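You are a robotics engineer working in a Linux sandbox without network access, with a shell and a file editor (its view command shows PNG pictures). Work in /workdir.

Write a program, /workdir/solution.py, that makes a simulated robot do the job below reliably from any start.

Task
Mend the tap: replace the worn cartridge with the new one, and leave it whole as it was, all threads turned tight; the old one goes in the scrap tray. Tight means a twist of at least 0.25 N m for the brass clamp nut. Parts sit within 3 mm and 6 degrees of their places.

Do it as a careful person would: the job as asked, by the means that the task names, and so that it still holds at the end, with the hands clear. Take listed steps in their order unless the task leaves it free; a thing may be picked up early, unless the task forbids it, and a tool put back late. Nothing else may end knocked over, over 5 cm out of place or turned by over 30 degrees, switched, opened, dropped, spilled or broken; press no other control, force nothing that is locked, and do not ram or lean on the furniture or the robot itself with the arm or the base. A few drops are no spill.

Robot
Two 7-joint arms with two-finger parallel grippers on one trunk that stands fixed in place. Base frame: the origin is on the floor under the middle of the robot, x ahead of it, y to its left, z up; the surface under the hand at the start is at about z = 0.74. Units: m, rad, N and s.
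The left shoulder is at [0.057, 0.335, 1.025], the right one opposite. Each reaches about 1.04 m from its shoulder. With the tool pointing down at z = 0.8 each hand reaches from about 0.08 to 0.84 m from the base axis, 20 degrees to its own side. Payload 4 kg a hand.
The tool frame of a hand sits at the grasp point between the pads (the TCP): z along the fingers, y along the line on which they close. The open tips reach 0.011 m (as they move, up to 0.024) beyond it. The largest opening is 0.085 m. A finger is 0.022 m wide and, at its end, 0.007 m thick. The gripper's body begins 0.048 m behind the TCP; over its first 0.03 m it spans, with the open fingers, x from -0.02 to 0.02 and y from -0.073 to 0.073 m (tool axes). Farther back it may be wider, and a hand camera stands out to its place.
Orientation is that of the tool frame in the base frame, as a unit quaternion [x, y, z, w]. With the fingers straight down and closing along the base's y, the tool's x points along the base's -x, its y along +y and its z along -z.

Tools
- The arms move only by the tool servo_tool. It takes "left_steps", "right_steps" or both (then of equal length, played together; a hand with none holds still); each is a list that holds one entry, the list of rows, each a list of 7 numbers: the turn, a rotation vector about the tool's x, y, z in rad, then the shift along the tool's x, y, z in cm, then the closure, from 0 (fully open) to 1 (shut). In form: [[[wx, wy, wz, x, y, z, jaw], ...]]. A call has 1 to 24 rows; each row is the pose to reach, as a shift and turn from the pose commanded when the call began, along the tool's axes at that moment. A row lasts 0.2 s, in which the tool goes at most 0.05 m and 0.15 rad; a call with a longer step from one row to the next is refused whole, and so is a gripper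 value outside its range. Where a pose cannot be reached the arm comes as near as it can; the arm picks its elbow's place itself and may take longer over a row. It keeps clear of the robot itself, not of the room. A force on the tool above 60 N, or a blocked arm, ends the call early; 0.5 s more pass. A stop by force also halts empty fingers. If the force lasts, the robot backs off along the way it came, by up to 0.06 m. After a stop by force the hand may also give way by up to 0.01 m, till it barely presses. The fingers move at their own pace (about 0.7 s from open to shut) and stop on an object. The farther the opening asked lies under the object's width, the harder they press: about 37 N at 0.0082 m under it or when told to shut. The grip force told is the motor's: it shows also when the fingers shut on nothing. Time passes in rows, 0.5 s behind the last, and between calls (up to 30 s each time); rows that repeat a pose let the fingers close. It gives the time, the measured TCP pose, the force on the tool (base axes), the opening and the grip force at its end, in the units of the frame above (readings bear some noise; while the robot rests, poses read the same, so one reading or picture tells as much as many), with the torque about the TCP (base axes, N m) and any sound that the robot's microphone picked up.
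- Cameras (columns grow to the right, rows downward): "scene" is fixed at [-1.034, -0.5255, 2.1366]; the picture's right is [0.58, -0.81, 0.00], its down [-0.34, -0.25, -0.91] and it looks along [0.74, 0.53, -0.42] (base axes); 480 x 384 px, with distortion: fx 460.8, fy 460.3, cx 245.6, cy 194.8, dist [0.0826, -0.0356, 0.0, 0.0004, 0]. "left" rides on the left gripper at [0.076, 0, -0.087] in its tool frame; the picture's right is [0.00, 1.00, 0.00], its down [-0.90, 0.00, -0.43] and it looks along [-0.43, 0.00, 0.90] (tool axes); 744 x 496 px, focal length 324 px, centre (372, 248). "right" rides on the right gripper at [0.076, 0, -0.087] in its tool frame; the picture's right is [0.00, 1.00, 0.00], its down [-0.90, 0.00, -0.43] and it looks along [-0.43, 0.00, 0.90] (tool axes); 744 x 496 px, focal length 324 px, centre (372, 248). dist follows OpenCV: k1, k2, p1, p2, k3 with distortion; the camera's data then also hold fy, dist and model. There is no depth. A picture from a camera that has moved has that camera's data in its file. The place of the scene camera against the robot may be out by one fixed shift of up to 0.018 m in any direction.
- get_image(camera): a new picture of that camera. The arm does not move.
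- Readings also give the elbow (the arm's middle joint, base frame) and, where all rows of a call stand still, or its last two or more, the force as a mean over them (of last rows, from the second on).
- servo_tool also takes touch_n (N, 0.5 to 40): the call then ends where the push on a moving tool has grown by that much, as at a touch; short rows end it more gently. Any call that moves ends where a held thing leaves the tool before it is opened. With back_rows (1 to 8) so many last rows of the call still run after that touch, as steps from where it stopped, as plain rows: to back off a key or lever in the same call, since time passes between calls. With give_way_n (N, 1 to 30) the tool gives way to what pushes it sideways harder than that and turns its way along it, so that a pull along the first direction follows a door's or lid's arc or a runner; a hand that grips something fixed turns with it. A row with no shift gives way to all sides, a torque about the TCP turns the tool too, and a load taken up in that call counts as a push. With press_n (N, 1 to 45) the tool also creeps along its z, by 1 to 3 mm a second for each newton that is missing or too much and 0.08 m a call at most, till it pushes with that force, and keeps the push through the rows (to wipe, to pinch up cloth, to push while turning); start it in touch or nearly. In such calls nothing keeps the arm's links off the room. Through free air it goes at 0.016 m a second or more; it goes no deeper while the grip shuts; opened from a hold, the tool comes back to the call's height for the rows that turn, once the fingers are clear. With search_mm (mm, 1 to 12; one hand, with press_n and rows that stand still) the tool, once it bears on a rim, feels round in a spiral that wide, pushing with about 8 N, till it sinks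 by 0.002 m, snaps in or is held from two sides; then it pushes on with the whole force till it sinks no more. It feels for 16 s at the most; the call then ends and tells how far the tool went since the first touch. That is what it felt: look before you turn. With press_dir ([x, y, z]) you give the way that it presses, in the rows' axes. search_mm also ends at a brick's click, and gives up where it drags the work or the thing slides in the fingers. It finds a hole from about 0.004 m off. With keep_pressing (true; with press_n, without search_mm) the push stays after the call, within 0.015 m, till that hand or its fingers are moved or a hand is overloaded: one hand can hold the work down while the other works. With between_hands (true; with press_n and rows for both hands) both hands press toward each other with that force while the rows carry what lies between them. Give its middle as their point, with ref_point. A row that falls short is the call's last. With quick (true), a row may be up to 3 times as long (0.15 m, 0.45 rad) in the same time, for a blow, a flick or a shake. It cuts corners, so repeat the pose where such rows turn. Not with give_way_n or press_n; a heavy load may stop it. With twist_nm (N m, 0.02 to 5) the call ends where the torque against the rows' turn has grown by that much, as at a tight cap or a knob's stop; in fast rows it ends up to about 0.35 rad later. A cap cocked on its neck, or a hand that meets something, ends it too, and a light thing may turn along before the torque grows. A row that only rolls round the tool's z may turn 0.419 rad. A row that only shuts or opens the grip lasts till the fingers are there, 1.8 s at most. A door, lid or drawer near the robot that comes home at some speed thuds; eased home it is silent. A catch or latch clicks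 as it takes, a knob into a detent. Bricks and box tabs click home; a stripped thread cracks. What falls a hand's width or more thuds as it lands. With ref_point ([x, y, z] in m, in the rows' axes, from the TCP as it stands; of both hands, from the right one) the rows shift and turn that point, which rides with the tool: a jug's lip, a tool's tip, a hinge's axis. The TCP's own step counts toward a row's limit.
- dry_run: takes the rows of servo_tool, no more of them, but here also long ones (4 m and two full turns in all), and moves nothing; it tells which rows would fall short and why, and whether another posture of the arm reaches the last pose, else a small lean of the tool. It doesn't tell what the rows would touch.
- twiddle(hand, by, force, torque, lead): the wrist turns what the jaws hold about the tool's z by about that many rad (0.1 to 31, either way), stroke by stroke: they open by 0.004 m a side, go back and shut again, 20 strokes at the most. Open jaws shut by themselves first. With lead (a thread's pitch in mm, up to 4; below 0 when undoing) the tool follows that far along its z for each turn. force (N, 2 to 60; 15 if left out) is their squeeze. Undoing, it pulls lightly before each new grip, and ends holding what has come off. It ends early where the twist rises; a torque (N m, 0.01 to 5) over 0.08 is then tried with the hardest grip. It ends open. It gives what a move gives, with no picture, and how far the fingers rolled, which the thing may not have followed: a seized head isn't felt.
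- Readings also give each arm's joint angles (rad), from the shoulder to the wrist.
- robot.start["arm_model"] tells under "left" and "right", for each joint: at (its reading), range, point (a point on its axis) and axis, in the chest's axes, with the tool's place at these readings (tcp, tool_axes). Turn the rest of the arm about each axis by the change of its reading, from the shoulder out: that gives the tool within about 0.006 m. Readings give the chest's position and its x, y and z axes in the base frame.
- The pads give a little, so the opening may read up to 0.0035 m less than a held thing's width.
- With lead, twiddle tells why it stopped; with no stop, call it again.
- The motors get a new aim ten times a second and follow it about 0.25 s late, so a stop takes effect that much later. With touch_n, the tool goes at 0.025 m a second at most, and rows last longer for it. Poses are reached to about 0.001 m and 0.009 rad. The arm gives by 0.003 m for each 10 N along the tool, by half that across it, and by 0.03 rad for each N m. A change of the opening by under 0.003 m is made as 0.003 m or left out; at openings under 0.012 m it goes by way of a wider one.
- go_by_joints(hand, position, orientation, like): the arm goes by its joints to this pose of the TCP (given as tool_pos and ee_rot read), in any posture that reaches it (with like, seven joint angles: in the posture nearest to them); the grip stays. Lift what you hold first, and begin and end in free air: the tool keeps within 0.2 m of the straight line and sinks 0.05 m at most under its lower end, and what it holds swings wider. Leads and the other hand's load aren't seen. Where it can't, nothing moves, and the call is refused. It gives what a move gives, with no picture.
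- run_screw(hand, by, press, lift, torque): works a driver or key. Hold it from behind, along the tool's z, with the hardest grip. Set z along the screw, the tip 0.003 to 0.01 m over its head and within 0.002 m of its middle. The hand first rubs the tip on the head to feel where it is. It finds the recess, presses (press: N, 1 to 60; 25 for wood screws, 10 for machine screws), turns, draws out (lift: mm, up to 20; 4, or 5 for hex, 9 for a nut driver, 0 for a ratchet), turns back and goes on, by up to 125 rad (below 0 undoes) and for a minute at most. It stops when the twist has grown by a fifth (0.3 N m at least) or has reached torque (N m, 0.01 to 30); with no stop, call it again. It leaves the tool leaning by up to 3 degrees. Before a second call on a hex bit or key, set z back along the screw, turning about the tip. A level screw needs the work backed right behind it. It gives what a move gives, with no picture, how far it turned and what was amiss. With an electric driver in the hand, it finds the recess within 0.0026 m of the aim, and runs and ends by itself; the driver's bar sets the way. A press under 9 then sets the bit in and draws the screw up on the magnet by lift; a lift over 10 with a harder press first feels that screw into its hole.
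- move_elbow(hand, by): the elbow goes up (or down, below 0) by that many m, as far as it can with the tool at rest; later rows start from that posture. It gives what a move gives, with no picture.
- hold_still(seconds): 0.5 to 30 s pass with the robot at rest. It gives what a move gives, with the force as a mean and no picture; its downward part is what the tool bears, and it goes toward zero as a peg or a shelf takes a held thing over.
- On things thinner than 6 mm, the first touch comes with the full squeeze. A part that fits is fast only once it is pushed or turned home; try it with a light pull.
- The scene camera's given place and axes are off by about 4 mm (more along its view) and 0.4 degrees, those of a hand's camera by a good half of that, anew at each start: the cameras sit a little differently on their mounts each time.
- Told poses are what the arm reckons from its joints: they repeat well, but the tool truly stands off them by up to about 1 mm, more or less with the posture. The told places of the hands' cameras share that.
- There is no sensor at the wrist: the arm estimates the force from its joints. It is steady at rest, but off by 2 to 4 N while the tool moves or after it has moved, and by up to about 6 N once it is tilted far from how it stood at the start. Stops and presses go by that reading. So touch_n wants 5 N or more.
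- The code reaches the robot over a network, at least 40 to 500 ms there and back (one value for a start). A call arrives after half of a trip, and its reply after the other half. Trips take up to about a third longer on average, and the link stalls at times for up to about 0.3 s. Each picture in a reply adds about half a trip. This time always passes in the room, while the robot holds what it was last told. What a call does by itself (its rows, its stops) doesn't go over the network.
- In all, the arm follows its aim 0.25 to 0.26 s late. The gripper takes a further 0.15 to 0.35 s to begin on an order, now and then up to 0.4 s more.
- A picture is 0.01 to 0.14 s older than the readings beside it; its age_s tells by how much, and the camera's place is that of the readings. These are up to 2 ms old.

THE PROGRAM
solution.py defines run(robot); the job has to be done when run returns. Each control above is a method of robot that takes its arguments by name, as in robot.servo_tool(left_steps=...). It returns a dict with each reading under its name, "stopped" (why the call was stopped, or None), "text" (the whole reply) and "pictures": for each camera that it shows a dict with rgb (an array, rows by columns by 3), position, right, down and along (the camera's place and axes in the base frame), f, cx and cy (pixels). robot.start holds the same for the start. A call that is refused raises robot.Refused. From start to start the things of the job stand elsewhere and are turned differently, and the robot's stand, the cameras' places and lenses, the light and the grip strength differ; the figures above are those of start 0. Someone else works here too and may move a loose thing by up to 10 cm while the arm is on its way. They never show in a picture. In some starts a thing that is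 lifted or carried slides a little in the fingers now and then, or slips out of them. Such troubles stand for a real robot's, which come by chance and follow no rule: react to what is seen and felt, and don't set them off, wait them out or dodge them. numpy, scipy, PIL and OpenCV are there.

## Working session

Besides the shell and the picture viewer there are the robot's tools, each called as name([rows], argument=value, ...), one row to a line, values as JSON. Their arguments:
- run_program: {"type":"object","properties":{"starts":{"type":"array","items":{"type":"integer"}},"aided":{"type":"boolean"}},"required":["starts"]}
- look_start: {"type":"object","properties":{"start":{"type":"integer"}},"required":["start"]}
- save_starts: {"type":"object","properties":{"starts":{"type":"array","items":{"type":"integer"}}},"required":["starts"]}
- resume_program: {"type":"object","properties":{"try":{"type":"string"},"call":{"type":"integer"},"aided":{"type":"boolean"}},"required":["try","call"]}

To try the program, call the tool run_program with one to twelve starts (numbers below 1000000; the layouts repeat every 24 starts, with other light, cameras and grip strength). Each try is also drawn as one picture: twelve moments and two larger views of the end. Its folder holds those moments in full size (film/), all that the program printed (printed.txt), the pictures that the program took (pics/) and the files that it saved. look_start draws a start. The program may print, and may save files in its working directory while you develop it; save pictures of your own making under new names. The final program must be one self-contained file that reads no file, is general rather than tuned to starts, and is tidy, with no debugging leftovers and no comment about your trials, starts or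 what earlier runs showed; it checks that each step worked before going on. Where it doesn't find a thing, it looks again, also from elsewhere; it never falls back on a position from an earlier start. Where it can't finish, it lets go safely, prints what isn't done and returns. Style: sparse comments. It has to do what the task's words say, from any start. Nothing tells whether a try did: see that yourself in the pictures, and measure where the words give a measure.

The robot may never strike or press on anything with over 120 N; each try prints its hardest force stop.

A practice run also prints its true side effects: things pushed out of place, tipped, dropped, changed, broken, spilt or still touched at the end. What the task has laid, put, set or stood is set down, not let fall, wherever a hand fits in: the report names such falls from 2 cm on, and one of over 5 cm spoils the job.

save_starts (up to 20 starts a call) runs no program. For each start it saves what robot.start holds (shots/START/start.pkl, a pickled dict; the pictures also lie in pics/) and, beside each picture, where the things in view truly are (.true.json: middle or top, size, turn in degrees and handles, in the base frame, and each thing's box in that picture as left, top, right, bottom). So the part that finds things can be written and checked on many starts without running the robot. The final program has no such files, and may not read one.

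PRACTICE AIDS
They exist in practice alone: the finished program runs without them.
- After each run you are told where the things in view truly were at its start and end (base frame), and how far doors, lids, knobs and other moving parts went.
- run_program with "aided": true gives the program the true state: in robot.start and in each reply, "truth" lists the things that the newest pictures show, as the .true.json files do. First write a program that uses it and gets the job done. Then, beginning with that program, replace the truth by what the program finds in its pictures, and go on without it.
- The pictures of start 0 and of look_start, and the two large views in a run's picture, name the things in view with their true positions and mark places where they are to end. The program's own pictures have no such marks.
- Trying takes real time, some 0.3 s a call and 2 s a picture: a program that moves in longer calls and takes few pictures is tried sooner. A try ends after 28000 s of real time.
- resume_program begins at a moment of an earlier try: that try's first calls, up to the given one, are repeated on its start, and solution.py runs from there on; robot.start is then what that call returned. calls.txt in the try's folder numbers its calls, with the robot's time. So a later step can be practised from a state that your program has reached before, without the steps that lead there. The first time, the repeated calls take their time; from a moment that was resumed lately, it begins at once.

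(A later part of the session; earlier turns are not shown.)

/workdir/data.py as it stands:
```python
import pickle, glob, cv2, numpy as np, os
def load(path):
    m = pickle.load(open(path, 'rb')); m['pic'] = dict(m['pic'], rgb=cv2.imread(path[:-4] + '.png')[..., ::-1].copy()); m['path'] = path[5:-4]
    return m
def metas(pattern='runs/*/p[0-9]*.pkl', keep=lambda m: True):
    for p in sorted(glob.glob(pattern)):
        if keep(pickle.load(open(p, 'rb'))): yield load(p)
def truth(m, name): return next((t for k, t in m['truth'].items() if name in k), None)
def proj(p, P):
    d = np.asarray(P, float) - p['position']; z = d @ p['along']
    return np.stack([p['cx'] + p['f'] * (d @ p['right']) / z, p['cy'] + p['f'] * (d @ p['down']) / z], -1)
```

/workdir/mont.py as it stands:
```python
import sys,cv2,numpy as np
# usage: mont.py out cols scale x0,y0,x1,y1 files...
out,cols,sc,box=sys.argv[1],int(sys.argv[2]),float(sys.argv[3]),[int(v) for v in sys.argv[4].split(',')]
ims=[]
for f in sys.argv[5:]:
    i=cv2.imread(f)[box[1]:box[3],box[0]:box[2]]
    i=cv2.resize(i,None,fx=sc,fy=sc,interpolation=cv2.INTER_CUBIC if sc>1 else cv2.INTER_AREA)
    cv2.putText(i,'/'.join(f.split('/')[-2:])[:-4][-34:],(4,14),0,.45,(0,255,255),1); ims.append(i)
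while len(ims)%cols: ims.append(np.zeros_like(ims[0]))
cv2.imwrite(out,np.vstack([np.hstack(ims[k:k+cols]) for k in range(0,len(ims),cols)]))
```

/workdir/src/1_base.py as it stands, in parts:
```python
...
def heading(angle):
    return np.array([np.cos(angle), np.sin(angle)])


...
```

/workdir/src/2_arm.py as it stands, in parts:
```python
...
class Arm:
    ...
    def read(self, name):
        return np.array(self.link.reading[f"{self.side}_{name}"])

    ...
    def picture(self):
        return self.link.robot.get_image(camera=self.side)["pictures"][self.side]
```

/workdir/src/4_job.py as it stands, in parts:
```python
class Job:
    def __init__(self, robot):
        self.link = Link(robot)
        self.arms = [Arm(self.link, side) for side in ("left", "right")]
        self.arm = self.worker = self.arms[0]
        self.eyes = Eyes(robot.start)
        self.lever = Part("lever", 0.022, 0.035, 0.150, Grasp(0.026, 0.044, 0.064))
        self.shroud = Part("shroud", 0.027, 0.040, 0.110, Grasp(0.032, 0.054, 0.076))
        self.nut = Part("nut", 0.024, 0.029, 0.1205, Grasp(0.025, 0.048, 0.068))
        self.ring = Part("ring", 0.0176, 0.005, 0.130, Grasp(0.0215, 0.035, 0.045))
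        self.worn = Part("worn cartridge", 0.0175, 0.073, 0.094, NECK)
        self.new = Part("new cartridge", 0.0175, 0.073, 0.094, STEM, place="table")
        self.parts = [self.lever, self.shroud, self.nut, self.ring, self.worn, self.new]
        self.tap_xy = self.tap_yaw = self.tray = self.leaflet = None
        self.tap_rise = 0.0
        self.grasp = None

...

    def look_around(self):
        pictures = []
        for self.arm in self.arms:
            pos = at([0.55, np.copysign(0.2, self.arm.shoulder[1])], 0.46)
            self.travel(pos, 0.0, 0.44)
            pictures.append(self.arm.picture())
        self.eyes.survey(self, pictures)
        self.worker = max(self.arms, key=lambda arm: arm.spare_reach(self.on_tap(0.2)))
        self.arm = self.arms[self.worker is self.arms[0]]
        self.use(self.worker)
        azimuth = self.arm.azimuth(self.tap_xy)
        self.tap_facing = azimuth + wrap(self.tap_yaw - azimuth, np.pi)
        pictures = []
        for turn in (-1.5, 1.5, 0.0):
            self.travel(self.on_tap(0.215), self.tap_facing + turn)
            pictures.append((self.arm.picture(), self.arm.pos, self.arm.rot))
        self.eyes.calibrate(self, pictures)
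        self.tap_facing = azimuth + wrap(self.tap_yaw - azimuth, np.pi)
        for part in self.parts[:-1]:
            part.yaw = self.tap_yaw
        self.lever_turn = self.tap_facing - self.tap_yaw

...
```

View /workdir/v/a.png

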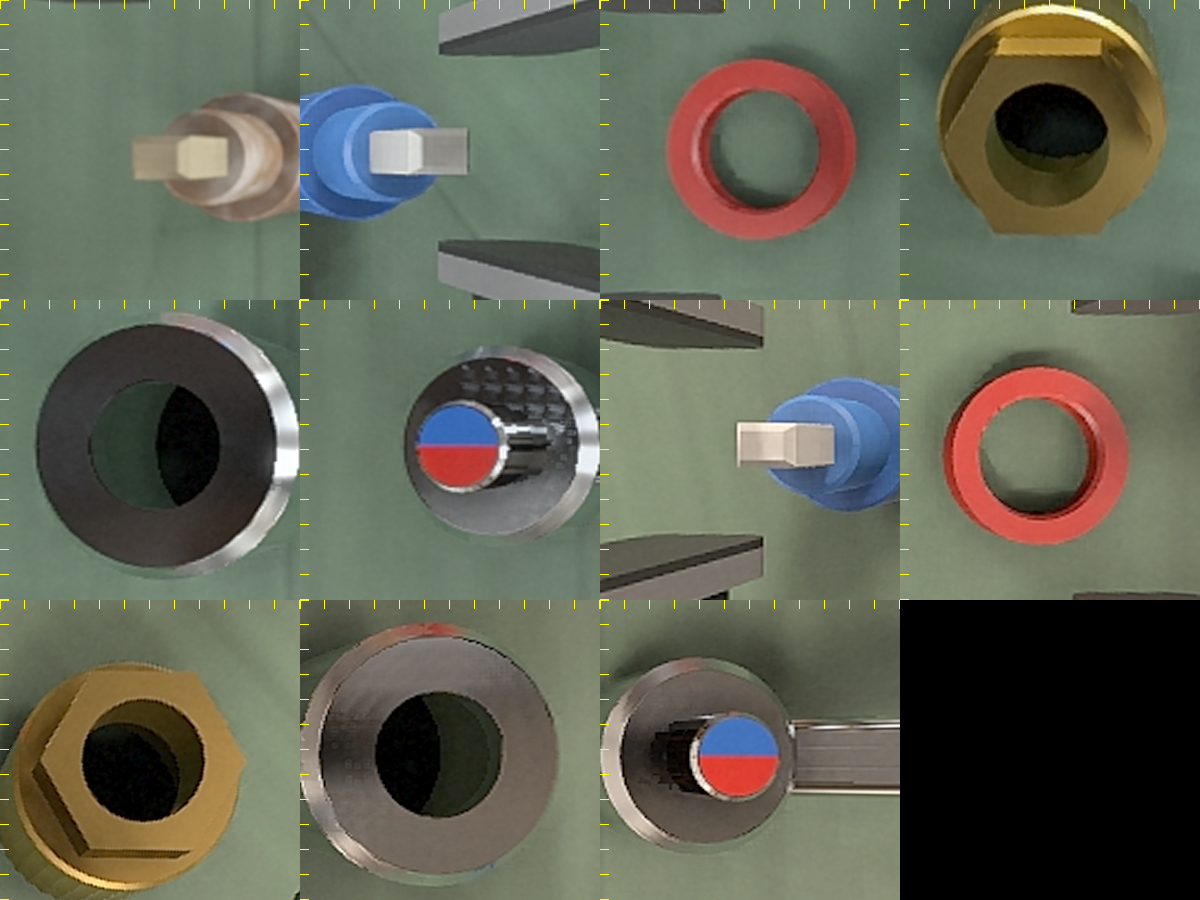

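```bash
cd /workdir && python - <<'EOF'
from data import *
out=[]
for m in metas(keep=lambda m: (m['note']=='new cartridge') or (m['who']=='look_around')):
    t=truth(m,'new c')
    if not t: continue
    uv=proj(m['pic'],t['centre']); d=np.linalg.norm(np.subtract(t['centre'],m['pic']['position']))
    if d>0.36: continue
    h=int(324*0.04/d); u,v=uv.round().astype(int)
    if u<h or v<h or u>743-h or v>495-h: continue
    im=cv2.resize(m['pic']['rgb'][v-h:v+h,u-h:u+h,::-1],(300,300),interpolation=cv2.INTER_CUBIC)
    im=(255*(im/255)**0.7).astype(np.uint8)
    dd=np.subtract(m['pic']['position'],t['centre']); rel=(np.degrees(np.arctan2(dd[1],dd[0]))-(t['yaw']-90)+90)%180-90
    cv2.putText(im,f"{m['path']} {rel:.0f}",(2,12),0,.4,(0,255,255)); out.append(im)
out=out[:20]
while len(out)%5: out.append(0*out[0])
cv2.imwrite('v/a.png',np.vstack([np.hstack(out[k:k+5]) for k in range(0,len(out),5)]))
EOF
```

```text
(no output)
```

View /workdir/v/a.png

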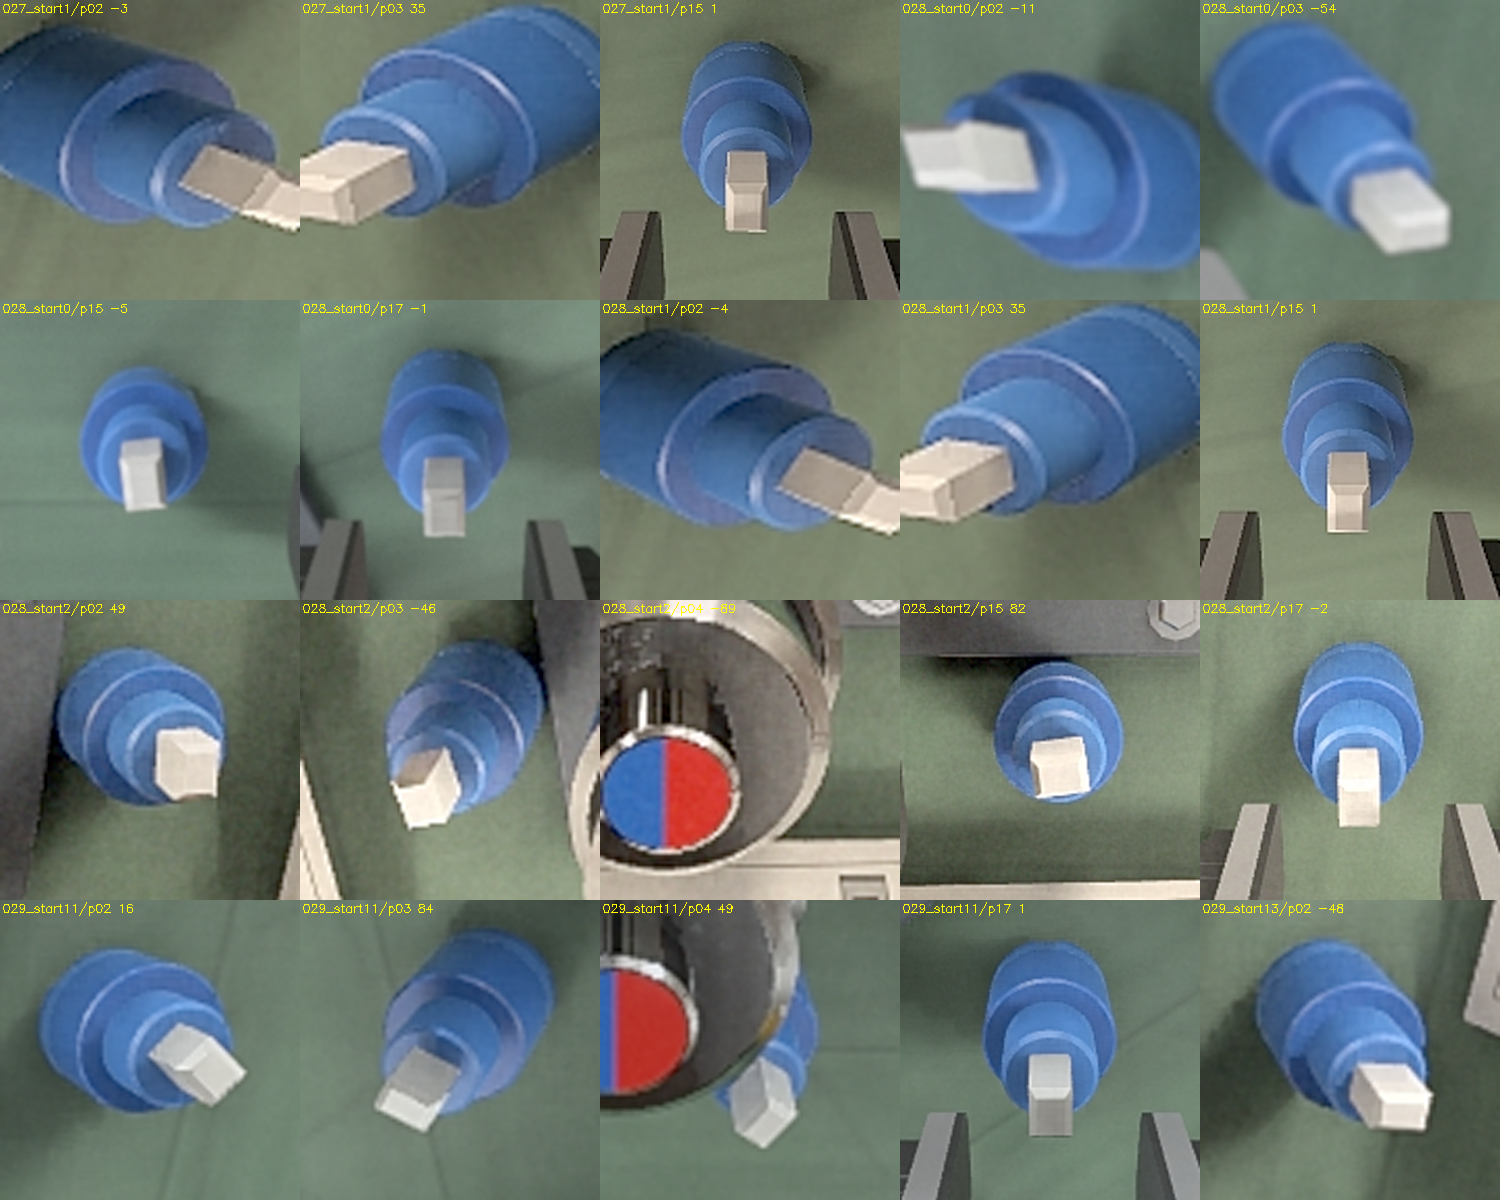

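```bash
cd /workdir && for d in runs/0{0,1}*; do echo $d $(ls $d | grep -v "calls.txt\|film\|printed\|solution" | head -12 | tr '\n' ' ') $(ls $d/pics 2>/dev/null | grep -c png); done; ls v
```

```text
runs/003_start2 leaf0.pkl leaf0.png leaf1.pkl leaf1.png leaf2.pkl leaf2.png leaf3.pkl leaf3.png leaf4.pkl leaf4.png pics 8
runs/004_start1 pics v0.pkl v0.png v1.pkl v1.png v2.pkl v2.png v3.pkl v3.png v4.pkl v4.png v5.pkl 11
runs/005_start1 a0.pkl a0.png a1.pkl a1.png a2.pkl a2.png a3.pkl a3.png a4.pkl a4.png pics 8
runs/006_start1 a2.pkl a2.png a3.pkl a3.png a4.pkl a4.png pics 6
runs/007_start1 a0.pkl a0.png a1.pkl a1.png a2.pkl a2.png a3.pkl a3.png a4.pkl a4.png pics 6
runs/008_start1 a0.pkl a0.png a1.pkl a1.png a2.pkl a2.png a3.pkl a3.png a4.pkl a4.png a5.pkl a5.png 9
runs/009_start1 a0.pkl a0.png a1.pkl a1.png a2.pkl a2.png a3.pkl a3.png a5.pkl a5.png a6.pkl a6.png 9
runs/010_start1 a0.pkl a0.png a1.pkl a1.png a2.pkl a2.png a3.pkl a3.png pics 5
runs/011_start1 a0.pkl a0.png a3.pkl a3.png pics 3
runs/012_start1 a5.pkl a5.png a6.pkl a6.png a7.pkl a7.png a8.pkl a8.png pics 5
runs/013_start1 a0.pkl a0.png a1.pkl a1.png a2.pkl a2.png a3.pkl a3.png a4.pkl a4.png a5.pkl a5.png 7
runs/014_start1 a8880.pkl a8880.png a8900.pkl a8900.png a8915.pkl a8915.png a8925.pkl a8925.png a8935.pkl a8935.png pics 6
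runs/015_start1 h0.pkl h0.png h1.pkl h1.png h2.pkl h2.png h3.pkl h3.png h4.pkl h4.png h5.pkl h5.png 9
runs/016_start1 h0.pkl h0.png h1.pkl h1.png h2.pkl h2.png h3.pkl h3.png h4.pkl h4.png h5.pkl h5.png 16
runs/017_start1 a1.pkl a1.png a2.pkl a2.png a3.pkl a3.png a4.pkl a4.png a5.pkl a5.png a6.pkl a6.png 11
runs/018_start1 h0.pkl h0.png h1.pkl h1.png h2.pkl h2.png h3.pkl h3.png pics 4
runs/019_start1 a0.pkl a0.png pics 2
a.png
scene.png
sheet0.png
sheet1.png
sheet2.png
```

```bash
cd /workdir && python mont.py v/a.png 4 0.5 0,0,744,496 runs/016_start1/*.png runs/015_start1/h[0-3].png 2>&1 | tail -1; ls runs/016_start1; python mont.py v/a.png 4 0.5 0,0,744,496 $(ls runs/016_start1/*.png runs/017_start1/*.png | grep -v film)
```

```text
calls.txt
film
film.png
h0.pkl
h0.png
h1.pkl
h1.png
h2.pkl
h2.png
h3.pkl
h3.png
h4.pkl
h4.png
h5.pkl
h5.png
l2.pkl
l2.png
l3.pkl
l3.png
l4.pkl
l4.png
l5.pkl
l5.png
l6.pkl
l6.png
l7.pkl
l7.png
l8.pkl
l8.png
pics
printed.txt
solution.py
```

View /workdir/v/a.png

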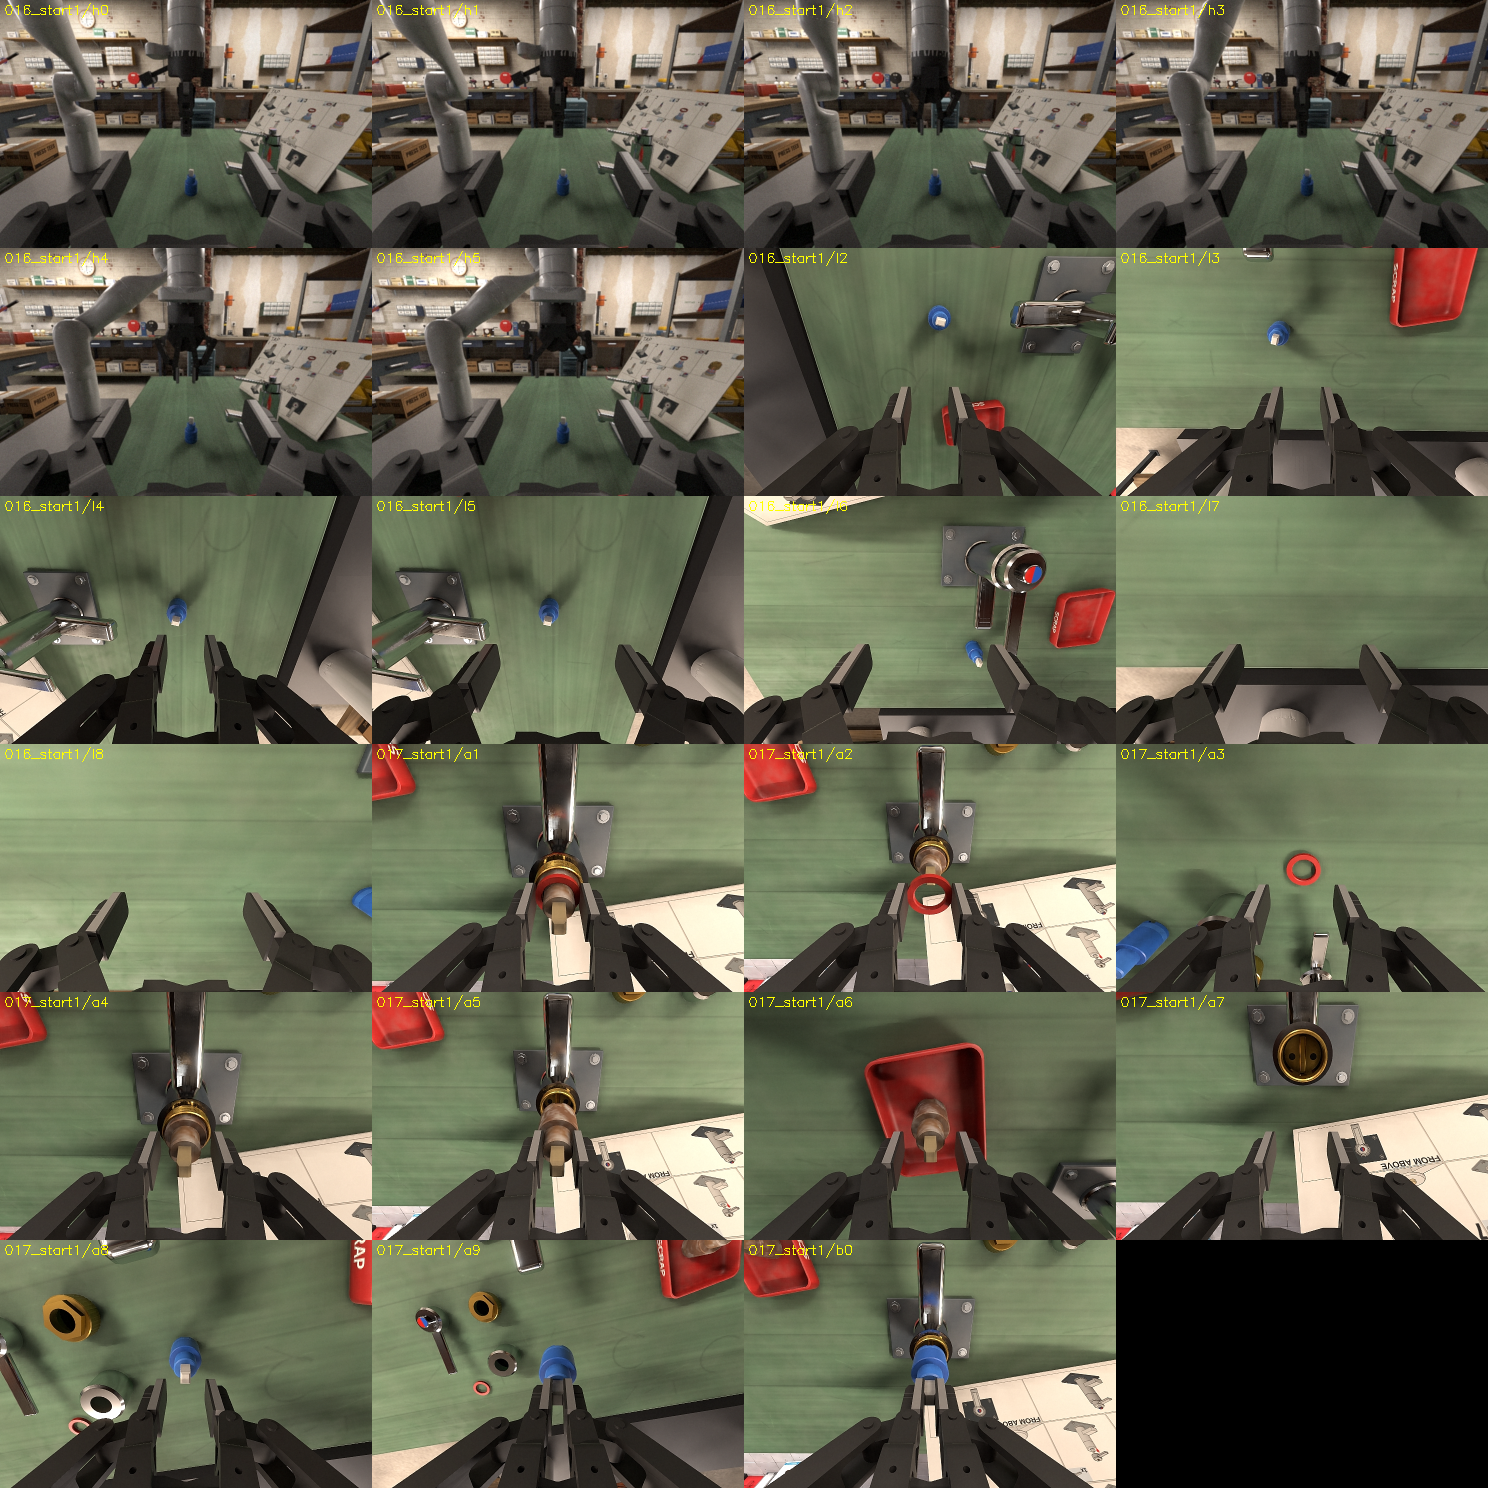

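```bash
cd /workdir && python mont.py v/a.png 2 1 0,0,744,496 runs/018_start1/h[0-3].png; python mont.py v/b.png 3 5 322,190,422,290 runs/016_start1/l4.png runs/017_start1/a8.png runs/017_start1/a9.png
```

```text
(no output)
```

View /workdir/v/a.png

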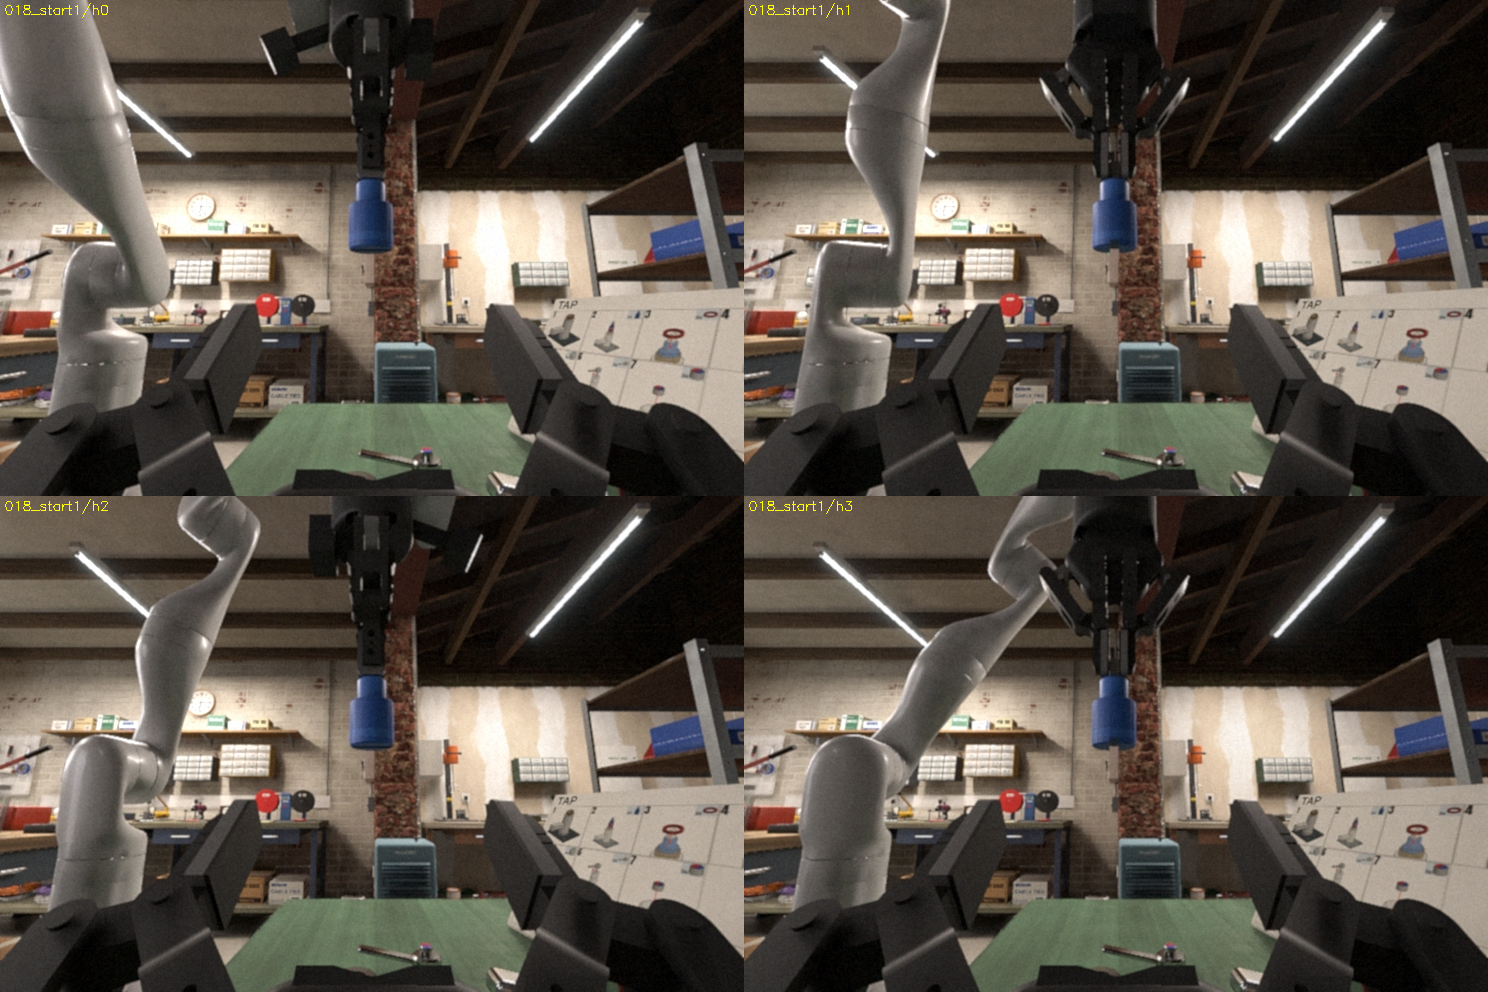

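View /workdir/v/b.png

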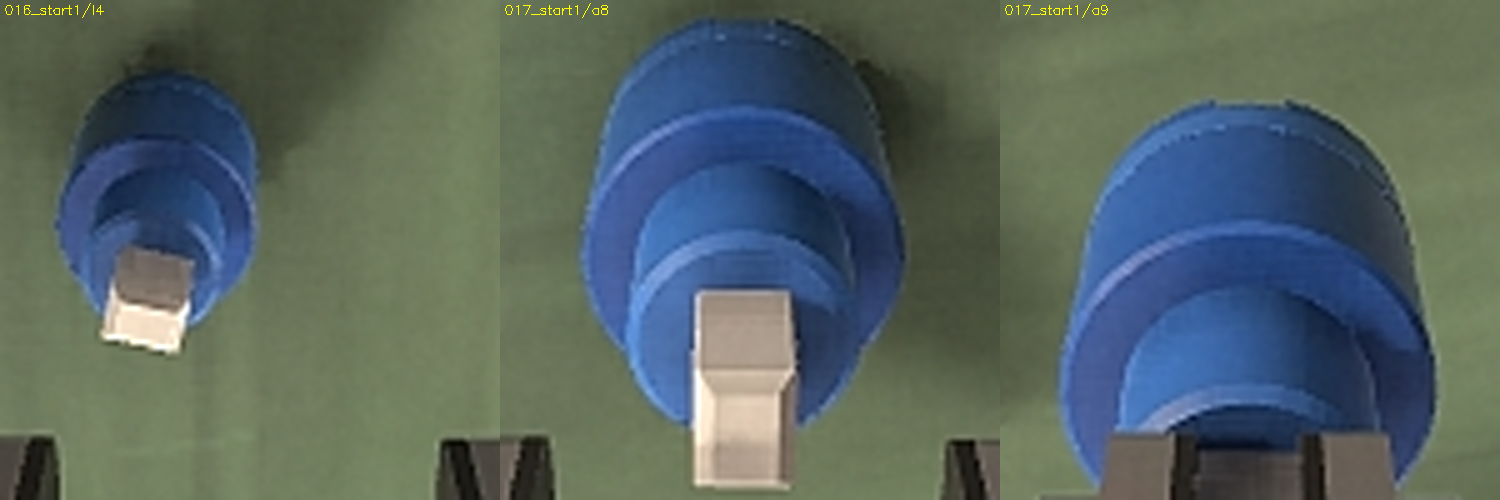

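```bash
cd /workdir
cat > src/3a_view.py <<'EOF'


def ramp(value, low, high):
    return np.clip((value - low) / (high - low), 0, 1)


class View:
    """A picture with its camera's place, split into layers of colour."""

    def __init__(self, picture, offset=np.zeros(3)):
        self.position = np.array(picture["position"]) + offset
        self.axes = np.array([picture["right"], picture["down"], picture["along"]])
        self.focal, self.centre = picture["f"], np.array([picture["cx"], picture["cy"]])
        rgb = np.log(cv2.GaussianBlur(picture["rgb"].astype(np.float32), (0, 0), 0.8) + 6)
        red, blue, light = rgb[..., 0] - rgb[..., 1], rgb[..., 2] - rgb[..., 1], rgb[..., 1]
        # The table serves as the reference for colour cast and brightness.
        green = (abs(red + blue + 0.4) < 0.15) & (abs(red - blue) < 0.35)
        if green.any():
            red, blue = red - np.median(red[green]) - 0.2, blue - np.median(blue[green]) - 0.2
            light = light - np.median(light[green])
        table = ramp(np.hypot(red + 0.2, blue + 0.2), 0.13, 0.08)
        grey = ramp(np.hypot(red, blue + 0.06), 0.2, 0.12) * (1 - table)
        self.layers = {
            "shade": np.exp((rgb - np.median(rgb[..., 1])) / 2),
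            "table": table,
            "grey": grey,
            "pale": grey * ramp(light, -0.15, 0.15),
            "dark": ramp(light, -0.3, -0.9),
            "red": ramp(red, 0.3, 0.6) * ramp(blue, -0.55, -0.35),
            "blue": ramp(blue - red, 0.3, 0.6) * ramp(blue, 0.05, 0.2),
            "brass": ramp(blue, -0.35, -0.5) * ramp(red, -0.05, 0.08),
            "tan": ramp(red, 0.03, 0.1) * ramp(red, 0.6, 0.45) * ramp(blue, -0.08, -0.14) * ramp(blue, -0.55, -0.42),
        }

    def sample(self, layer, points):
        """The layer where these points of the room show; nothing outside the picture."""
        seen = (points - self.position) @ self.axes.T
        pixels = self.centre + self.focal * seen[..., :2] / np.maximum(seen[..., 2:], 1e-3)
        flat = np.clip(pixels, -9, 9999).reshape(-1, 2).astype(np.float32)
        padded = np.pad(flat, ((0, -len(flat) % 1024), (0, 0))).reshape(-1, 1024, 2)
        image = self.layers[layer]
        border = cv2.BORDER_REPLICATE if layer == "shade" else cv2.BORDER_CONSTANT
        values = cv2.remap(image, padded, None, cv2.INTER_LINEAR, borderMode=border)
        return values.reshape(-1, *image.shape[2:])[:len(flat)].reshape(points.shape[:-1] + image.shape[2:])


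def circle(radius, height, count=36):
    """Points of a level circle, each with its outward direction."""
    angles = np.arange(count) * 2 * np.pi / count
    return np.array([[*radius * heading(a), height, *heading(a), 0] for a in angles])


def line(start, end, count=12):
    points = np.linspace(start, end, count)
    across = np.cross(np.subtract(end, start), UP)
    return np.column_stack([points, np.tile(across / np.linalg.norm(across), (count, 1))])


def polygon(sides, apothem, height, count=6):
    half = 0.8 * apothem * np.tan(np.pi / sides)
    side = line((apothem, -half, height), (apothem, half, height), count)
    turns = [Rotation.from_euler("z", 2 * np.pi * k / sides) for k in range(sides)]
    return np.vstack([np.hstack([turn.apply(side[:, :3]), turn.apply(side[:, 3:])]) for turn in turns])


def placed(points, poses, foot):
    """Points of a thing in the base frame, for each of its poses (x, y, yaw)."""
    cos, sin = np.cos(poses[:, 2:]), np.sin(poses[:, 2:])
    x, y, z = points[:, :3].T
    return np.stack([poses[:, :1] + cos * x - sin * y, poses[:, 1:2] + sin * x + cos * y,
                     TABLE + foot + z + 0 * cos], axis=-1)


def edge_match(view, edges, poses, foot):
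    step = 1.2 * np.linalg.norm(at(poses[0], foot) - view.position) / view.focal * edges[:, 3:]
    sides = [view.sample("shade", placed(edges[:, :3] + side * step, poses, foot)) for side in (-1, 1)]
    contrast = np.linalg.norm(sides[0] - sides[1], axis=-1)
    return (contrast / (contrast + 0.25)).mean(axis=1)


def climb(score, pose, span, turn=0.0, rounds=3):
    """The best pose within `span` and `turn` of the given one, and its score."""
    for _ in range(rounds):
        shifts, turns = np.linspace(-span, span, 13), np.unique(np.linspace(-turn, turn, 7))
        poses = pose + np.stack(np.meshgrid(shifts, shifts, turns), axis=-1).reshape(-1, 3)
        scores = score(poses)
        pose, span, turn = poses[scores.argmax()], span / 4, turn / 2.5
    return pose, scores.max()
EOF
cat > dev.py <<'EOF'
import glob
from data import *
exec(''.join(open(f).read() for f in sorted(glob.glob('src/[13]*.py'))))
EOF
cat > t3.py <<'EOF'
from dev import *
from collections import defaultdict
prim = {'ring': [(0.0176, .005), (.012, .005)], 'nut': [(.0125, .029)], 'shroud': [(.013, .04), (.0243, .04)], 'lever': [(.008, .035)], 'new cartridge': [(.0175, .036), (.0115, .055)]}
maps = defaultdict(list)
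R = np.arange(0.004, 0.030, 0.00025); Z = np.arange(0, 0.075, 0.001)
for m in metas(keep=lambda m: m['who'] == 'refine' and m['note'] in prim):
    t = truth(m, {'lever': 'button'}.get(m['note'], m['note'])); v = View(m['pic'])
    E = np.vstack([circle(*c) for c in prim[m['note']]])
    pose, s = climb(lambda p: edge_match(v, E, p, 0), np.array([*t['centre'][:2], 0]), 0.006)
    print(m['path'], m['note'], ((pose[:2] - t['centre'][:2])*1000).round(1), round(s, 2))
    maps[m['note']].append([[edge_match(v, circle(r, z, 48), pose[None], 0)[0] for r in R] for z in Z])
from scipy.ndimage import maximum_filter
for k, M in maps.items():
    M = np.mean(M, 0); pk = np.argwhere((M == maximum_filter(M, 5)))
    pk = sorted(pk, key=lambda p: -M[p[0], p[1]])[:7]
    print(k, [(round(R[j]*1000, 2), round(Z[i]*1000), round(M[i, j], 2)) for i, j in pk])
EOF
python t3.py 2>&1 | sed 's/np.float[0-9]*//g'
```

```text
027_start1/p15 new cartridge [3.2 0.8] 0.45
028_start0/p15 new cartridge [1.2 1.9] 0.44
028_start0/p17 new cartridge [1.5 1. ] 0.38
028_start0/p20 ring [1.7 1.5] 0.51
028_start0/p23 nut [0.9 0.2] 0.55
028_start0/p24 nut [1.5 2. ] 0.48
028_start0/p27 shroud [0.1 0.6] 0.36
028_start0/p31 lever [1.3 0.9] 0.59
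028_start1/p15 new cartridge [3.2 0.7] 0.45
028_start1/p18 ring [2.1 1.3] 0.61
028_start1/p21 nut [2.3 0.7] 0.73
028_start1/p24 shroud [2.2 0.9] 0.59
028_start1/p28 lever [2.4 1.3] 0.68
028_start2/p15 new cartridge [ 2.8 -1.7] 0.55
028_start2/p17 new cartridge [-1.6 -3.7] 0.45
028_start2/p20 ring [ 2.2 -3.6] 0.55
028_start2/p23 nut [ 2.4 -2.1] 0.59
028_start2/p26 shroud [1.5 1.4] 0.49
028_start2/p30 lever [ 1.6 -1.9] 0.67
029_start11/p17 new cartridge [ 2.2 -1.1] 0.48
029_start11/p20 ring [1.6 0.1] 0.49
029_start11/p23 nut [0.9 0.7] 0.62
029_start11/p26 shroud [1.2 0.8] 0.56
029_start11/p30 lever [1.7 0.8] 0.66
029_start6/p15 new cartridge [ 2.2 -1.1] 0.38
029_start6/p17 new cartridge [1.7 2. ] 0.39
029_start6/p20 ring [ 2.1 -1.3] 0.54
029_start6/p23 nut [ 2.5 -0.8] 0.59
029_start6/p26 shroud [ 1.7 -0.9] 0.43
029_start6/p30 lever [ 2.  -1.1] 0.63
new cartridge [((5.0), 74, (0.51)), ((5.75), 56, (0.49)), ((11.5), 55, (0.44)), ((17.5), 36, (0.44)), ((8.5), 62, (0.39)), ((18.0), 7, (0.35)), ((4.0), 37, (0.33))]
ring [((11.75), 5, (0.57)), ((17.75), 5, (0.51)), ((14.25), 11, (0.36)), ((4.0), 26, (0.32)), ((4.0), 18, (0.3)), ((14.75), 0, (0.29)), ((8.75), 19, (0.26))]
nut [((11.75), 29, (0.71)), ((23.5), 21, (0.46)), ((9.75), 23, (0.45)), ((18.25), 5, (0.37)), ((21.75), 14, (0.37)), ((13.0), 17, (0.35)), ((18.5), 29, (0.34))]
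shroud [((12.5), 40, (0.58)), ((23.75), 40, (0.5)), ((26.75), 36, (0.44)), ((18.5), 11, (0.34)), ((8.0), 29, (0.34)), ((15.0), 17, (0.33)), ((8.25), 0, (0.31))]
lever [((9.0), 33, (0.66)), ((8.0), 35, (0.65)), ((18.75), 24, (0.46)), ((6.25), 9, (0.43)), ((9.0), 0, (0.43)), ((4.0), 23, (0.43)), ((21.75), 19, (0.42))]
```

```bash
cd /workdir && cat > t4.py <<'EOF'
from dev import *
from scipy.ndimage import maximum_filter
Y = np.arange(0.003, 0.012, 0.00025); Z = np.arange(0.005, 0.045, 0.001)
maps = {x: [] for x in (0.035, 0.06, 0.085)}
E = np.vstack([circle(.008, .035), circle(.009, .033), circle(.01875, .024), circle(.02175, .019)])
for m in metas(keep=lambda m: m['who'] == 'look_around' and m['pos'][2] < 1):
    t = truth(m, 'button'); v = View(m['pic'])
    pose, s = climb(lambda p: edge_match(v, E, p, .15), np.array([*t['centre'][:2], np.radians(t['yaw'] - 90)]), 0.006)
    d = (pose[:2] - t['centre'][:2])*1000; R = Rotation.from_quat(m['quat'])
    print(m['path'], d.round(1), R.inv().apply([*d, 0]).round(1), ((m['pos'][:2] - t['centre'][:2])*1000).round(1), round(s, 2))
    for x in maps:
        maps[x].append([[edge_match(v, np.vstack([line((x - .01, y*sg, z), (x + .01, y*sg, z)) for sg in (-1, 1)]), pose[None], .15)[0] for y in Y] for z in Z])
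for k, M in maps.items():
    M = np.mean(M, 0); pk = np.argwhere((M == maximum_filter(M, 3)))
    pk = sorted(pk, key=lambda p: -M[p[0], p[1]])[:4]
    print(k, [(round(Y[j]*1000, 2), round(Z[i]*1000), round(M[i, j], 2)) for i, j in pk])
EOF
python t4.py 2>&1 | sed 's/np.float[0-9]*//g'; python mont.py v/a.png 3 0.67 0,0,744,496 runs/029_start6/p0[234].png runs/029_start13/p0[234].png
```

```text
027_start1/p02 [ 0.8 -0.8] [ 0.8 -0.8 -0. ] [-0.7  0.2] 0.63
027_start1/p03 [0.1 2.8] [ 2.8 -0.1 -0. ] [0.5 0. ] 0.66
027_start1/p04 [2.  0.9] [ 2.  -0.9  0. ] [0.  1.2] 0.53
028_start0/p02 [2.2 0.4] [-0.3 -2.2 -0. ] [-0.1  0.3] 0.59
028_start0/p03 [-0.2 -0.1] [-0.1 -0.2 -0. ] [ 0.  -0.2] 0.63
028_start0/p04 [0.6 1.4] [ 0.6 -1.4  0. ] [-0.1 -0.1] 0.51
028_start1/p02 [ 0.7 -0.8] [ 0.9 -0.6  0. ] [-0.1 -0.6] 0.63
028_start1/p03 [0.2 2.8] [ 2.8 -0.   0. ] [-0.2  0.3] 0.67
028_start1/p04 [2.2 1.1] [ 2.2 -1.1 -0. ] [-0.3  0.2] 0.51
028_start2/p02 [-1.5 -2.9] [2.8 1.7 0. ] [-0.4 -0.8] 0.67
028_start2/p03 [0.6 1.9] [ 2.   0.5 -0. ] [-0.2  0. ] 0.65
028_start2/p04 [ 1.8 -1.6] [ 1.7  1.6 -0. ] [-0.2 -0.1] 0.66
029_start11/p02 [0.2 0.9] [-0.9 -0.2  0. ] [-0.5  0.9] 0.6
029_start11/p03 [1.9 1.3] [1.4 1.8 0. ] [ 0.  -0.2] 0.6
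029_start11/p04 [0.9 0.3] [ 0.9 -0.2  0. ] [-0.5 -0.1] 0.6
029_start13/p02 [-0.3  0.1] [-0.1  0.3  0. ] [0.4 0.2] 0.67
029_start13/p03 [-0.1 -0.5] [-0.5 -0.1 -0. ] [-0.2  0.2] 0.6
029_start13/p04 [-0.3 -0.1] [-0.3  0.1 -0. ] [-0.2  0.1] 0.67
029_start6/p02 [-2.3 -2.3] [2.1 2.5 0. ] [ 0.  -0.5] 0.59
029_start6/p03 [0.4 2.7] [2.7 0.3 0. ] [0.  0.1] 0.62
029_start6/p04 [ 1.6 -0.8] [ 1.6  0.8 -0. ] [0.4 0.6] 0.49
0.035 [((7.25), 22, (0.54)), ((8.75), 19, (0.47)), ((5.5), 43, (0.41)), ((7.0), 44, (0.36))]
0.06 [((7.0), 26, (0.51)), ((8.25), 25, (0.47)), ((8.75), 23, (0.47)), ((7.25), 20, (0.38))]
0.085 [((6.5), 33, (0.47)), ((7.5), 31, (0.45)), ((8.25), 30, (0.45)), ((8.5), 5, (0.27))]
```

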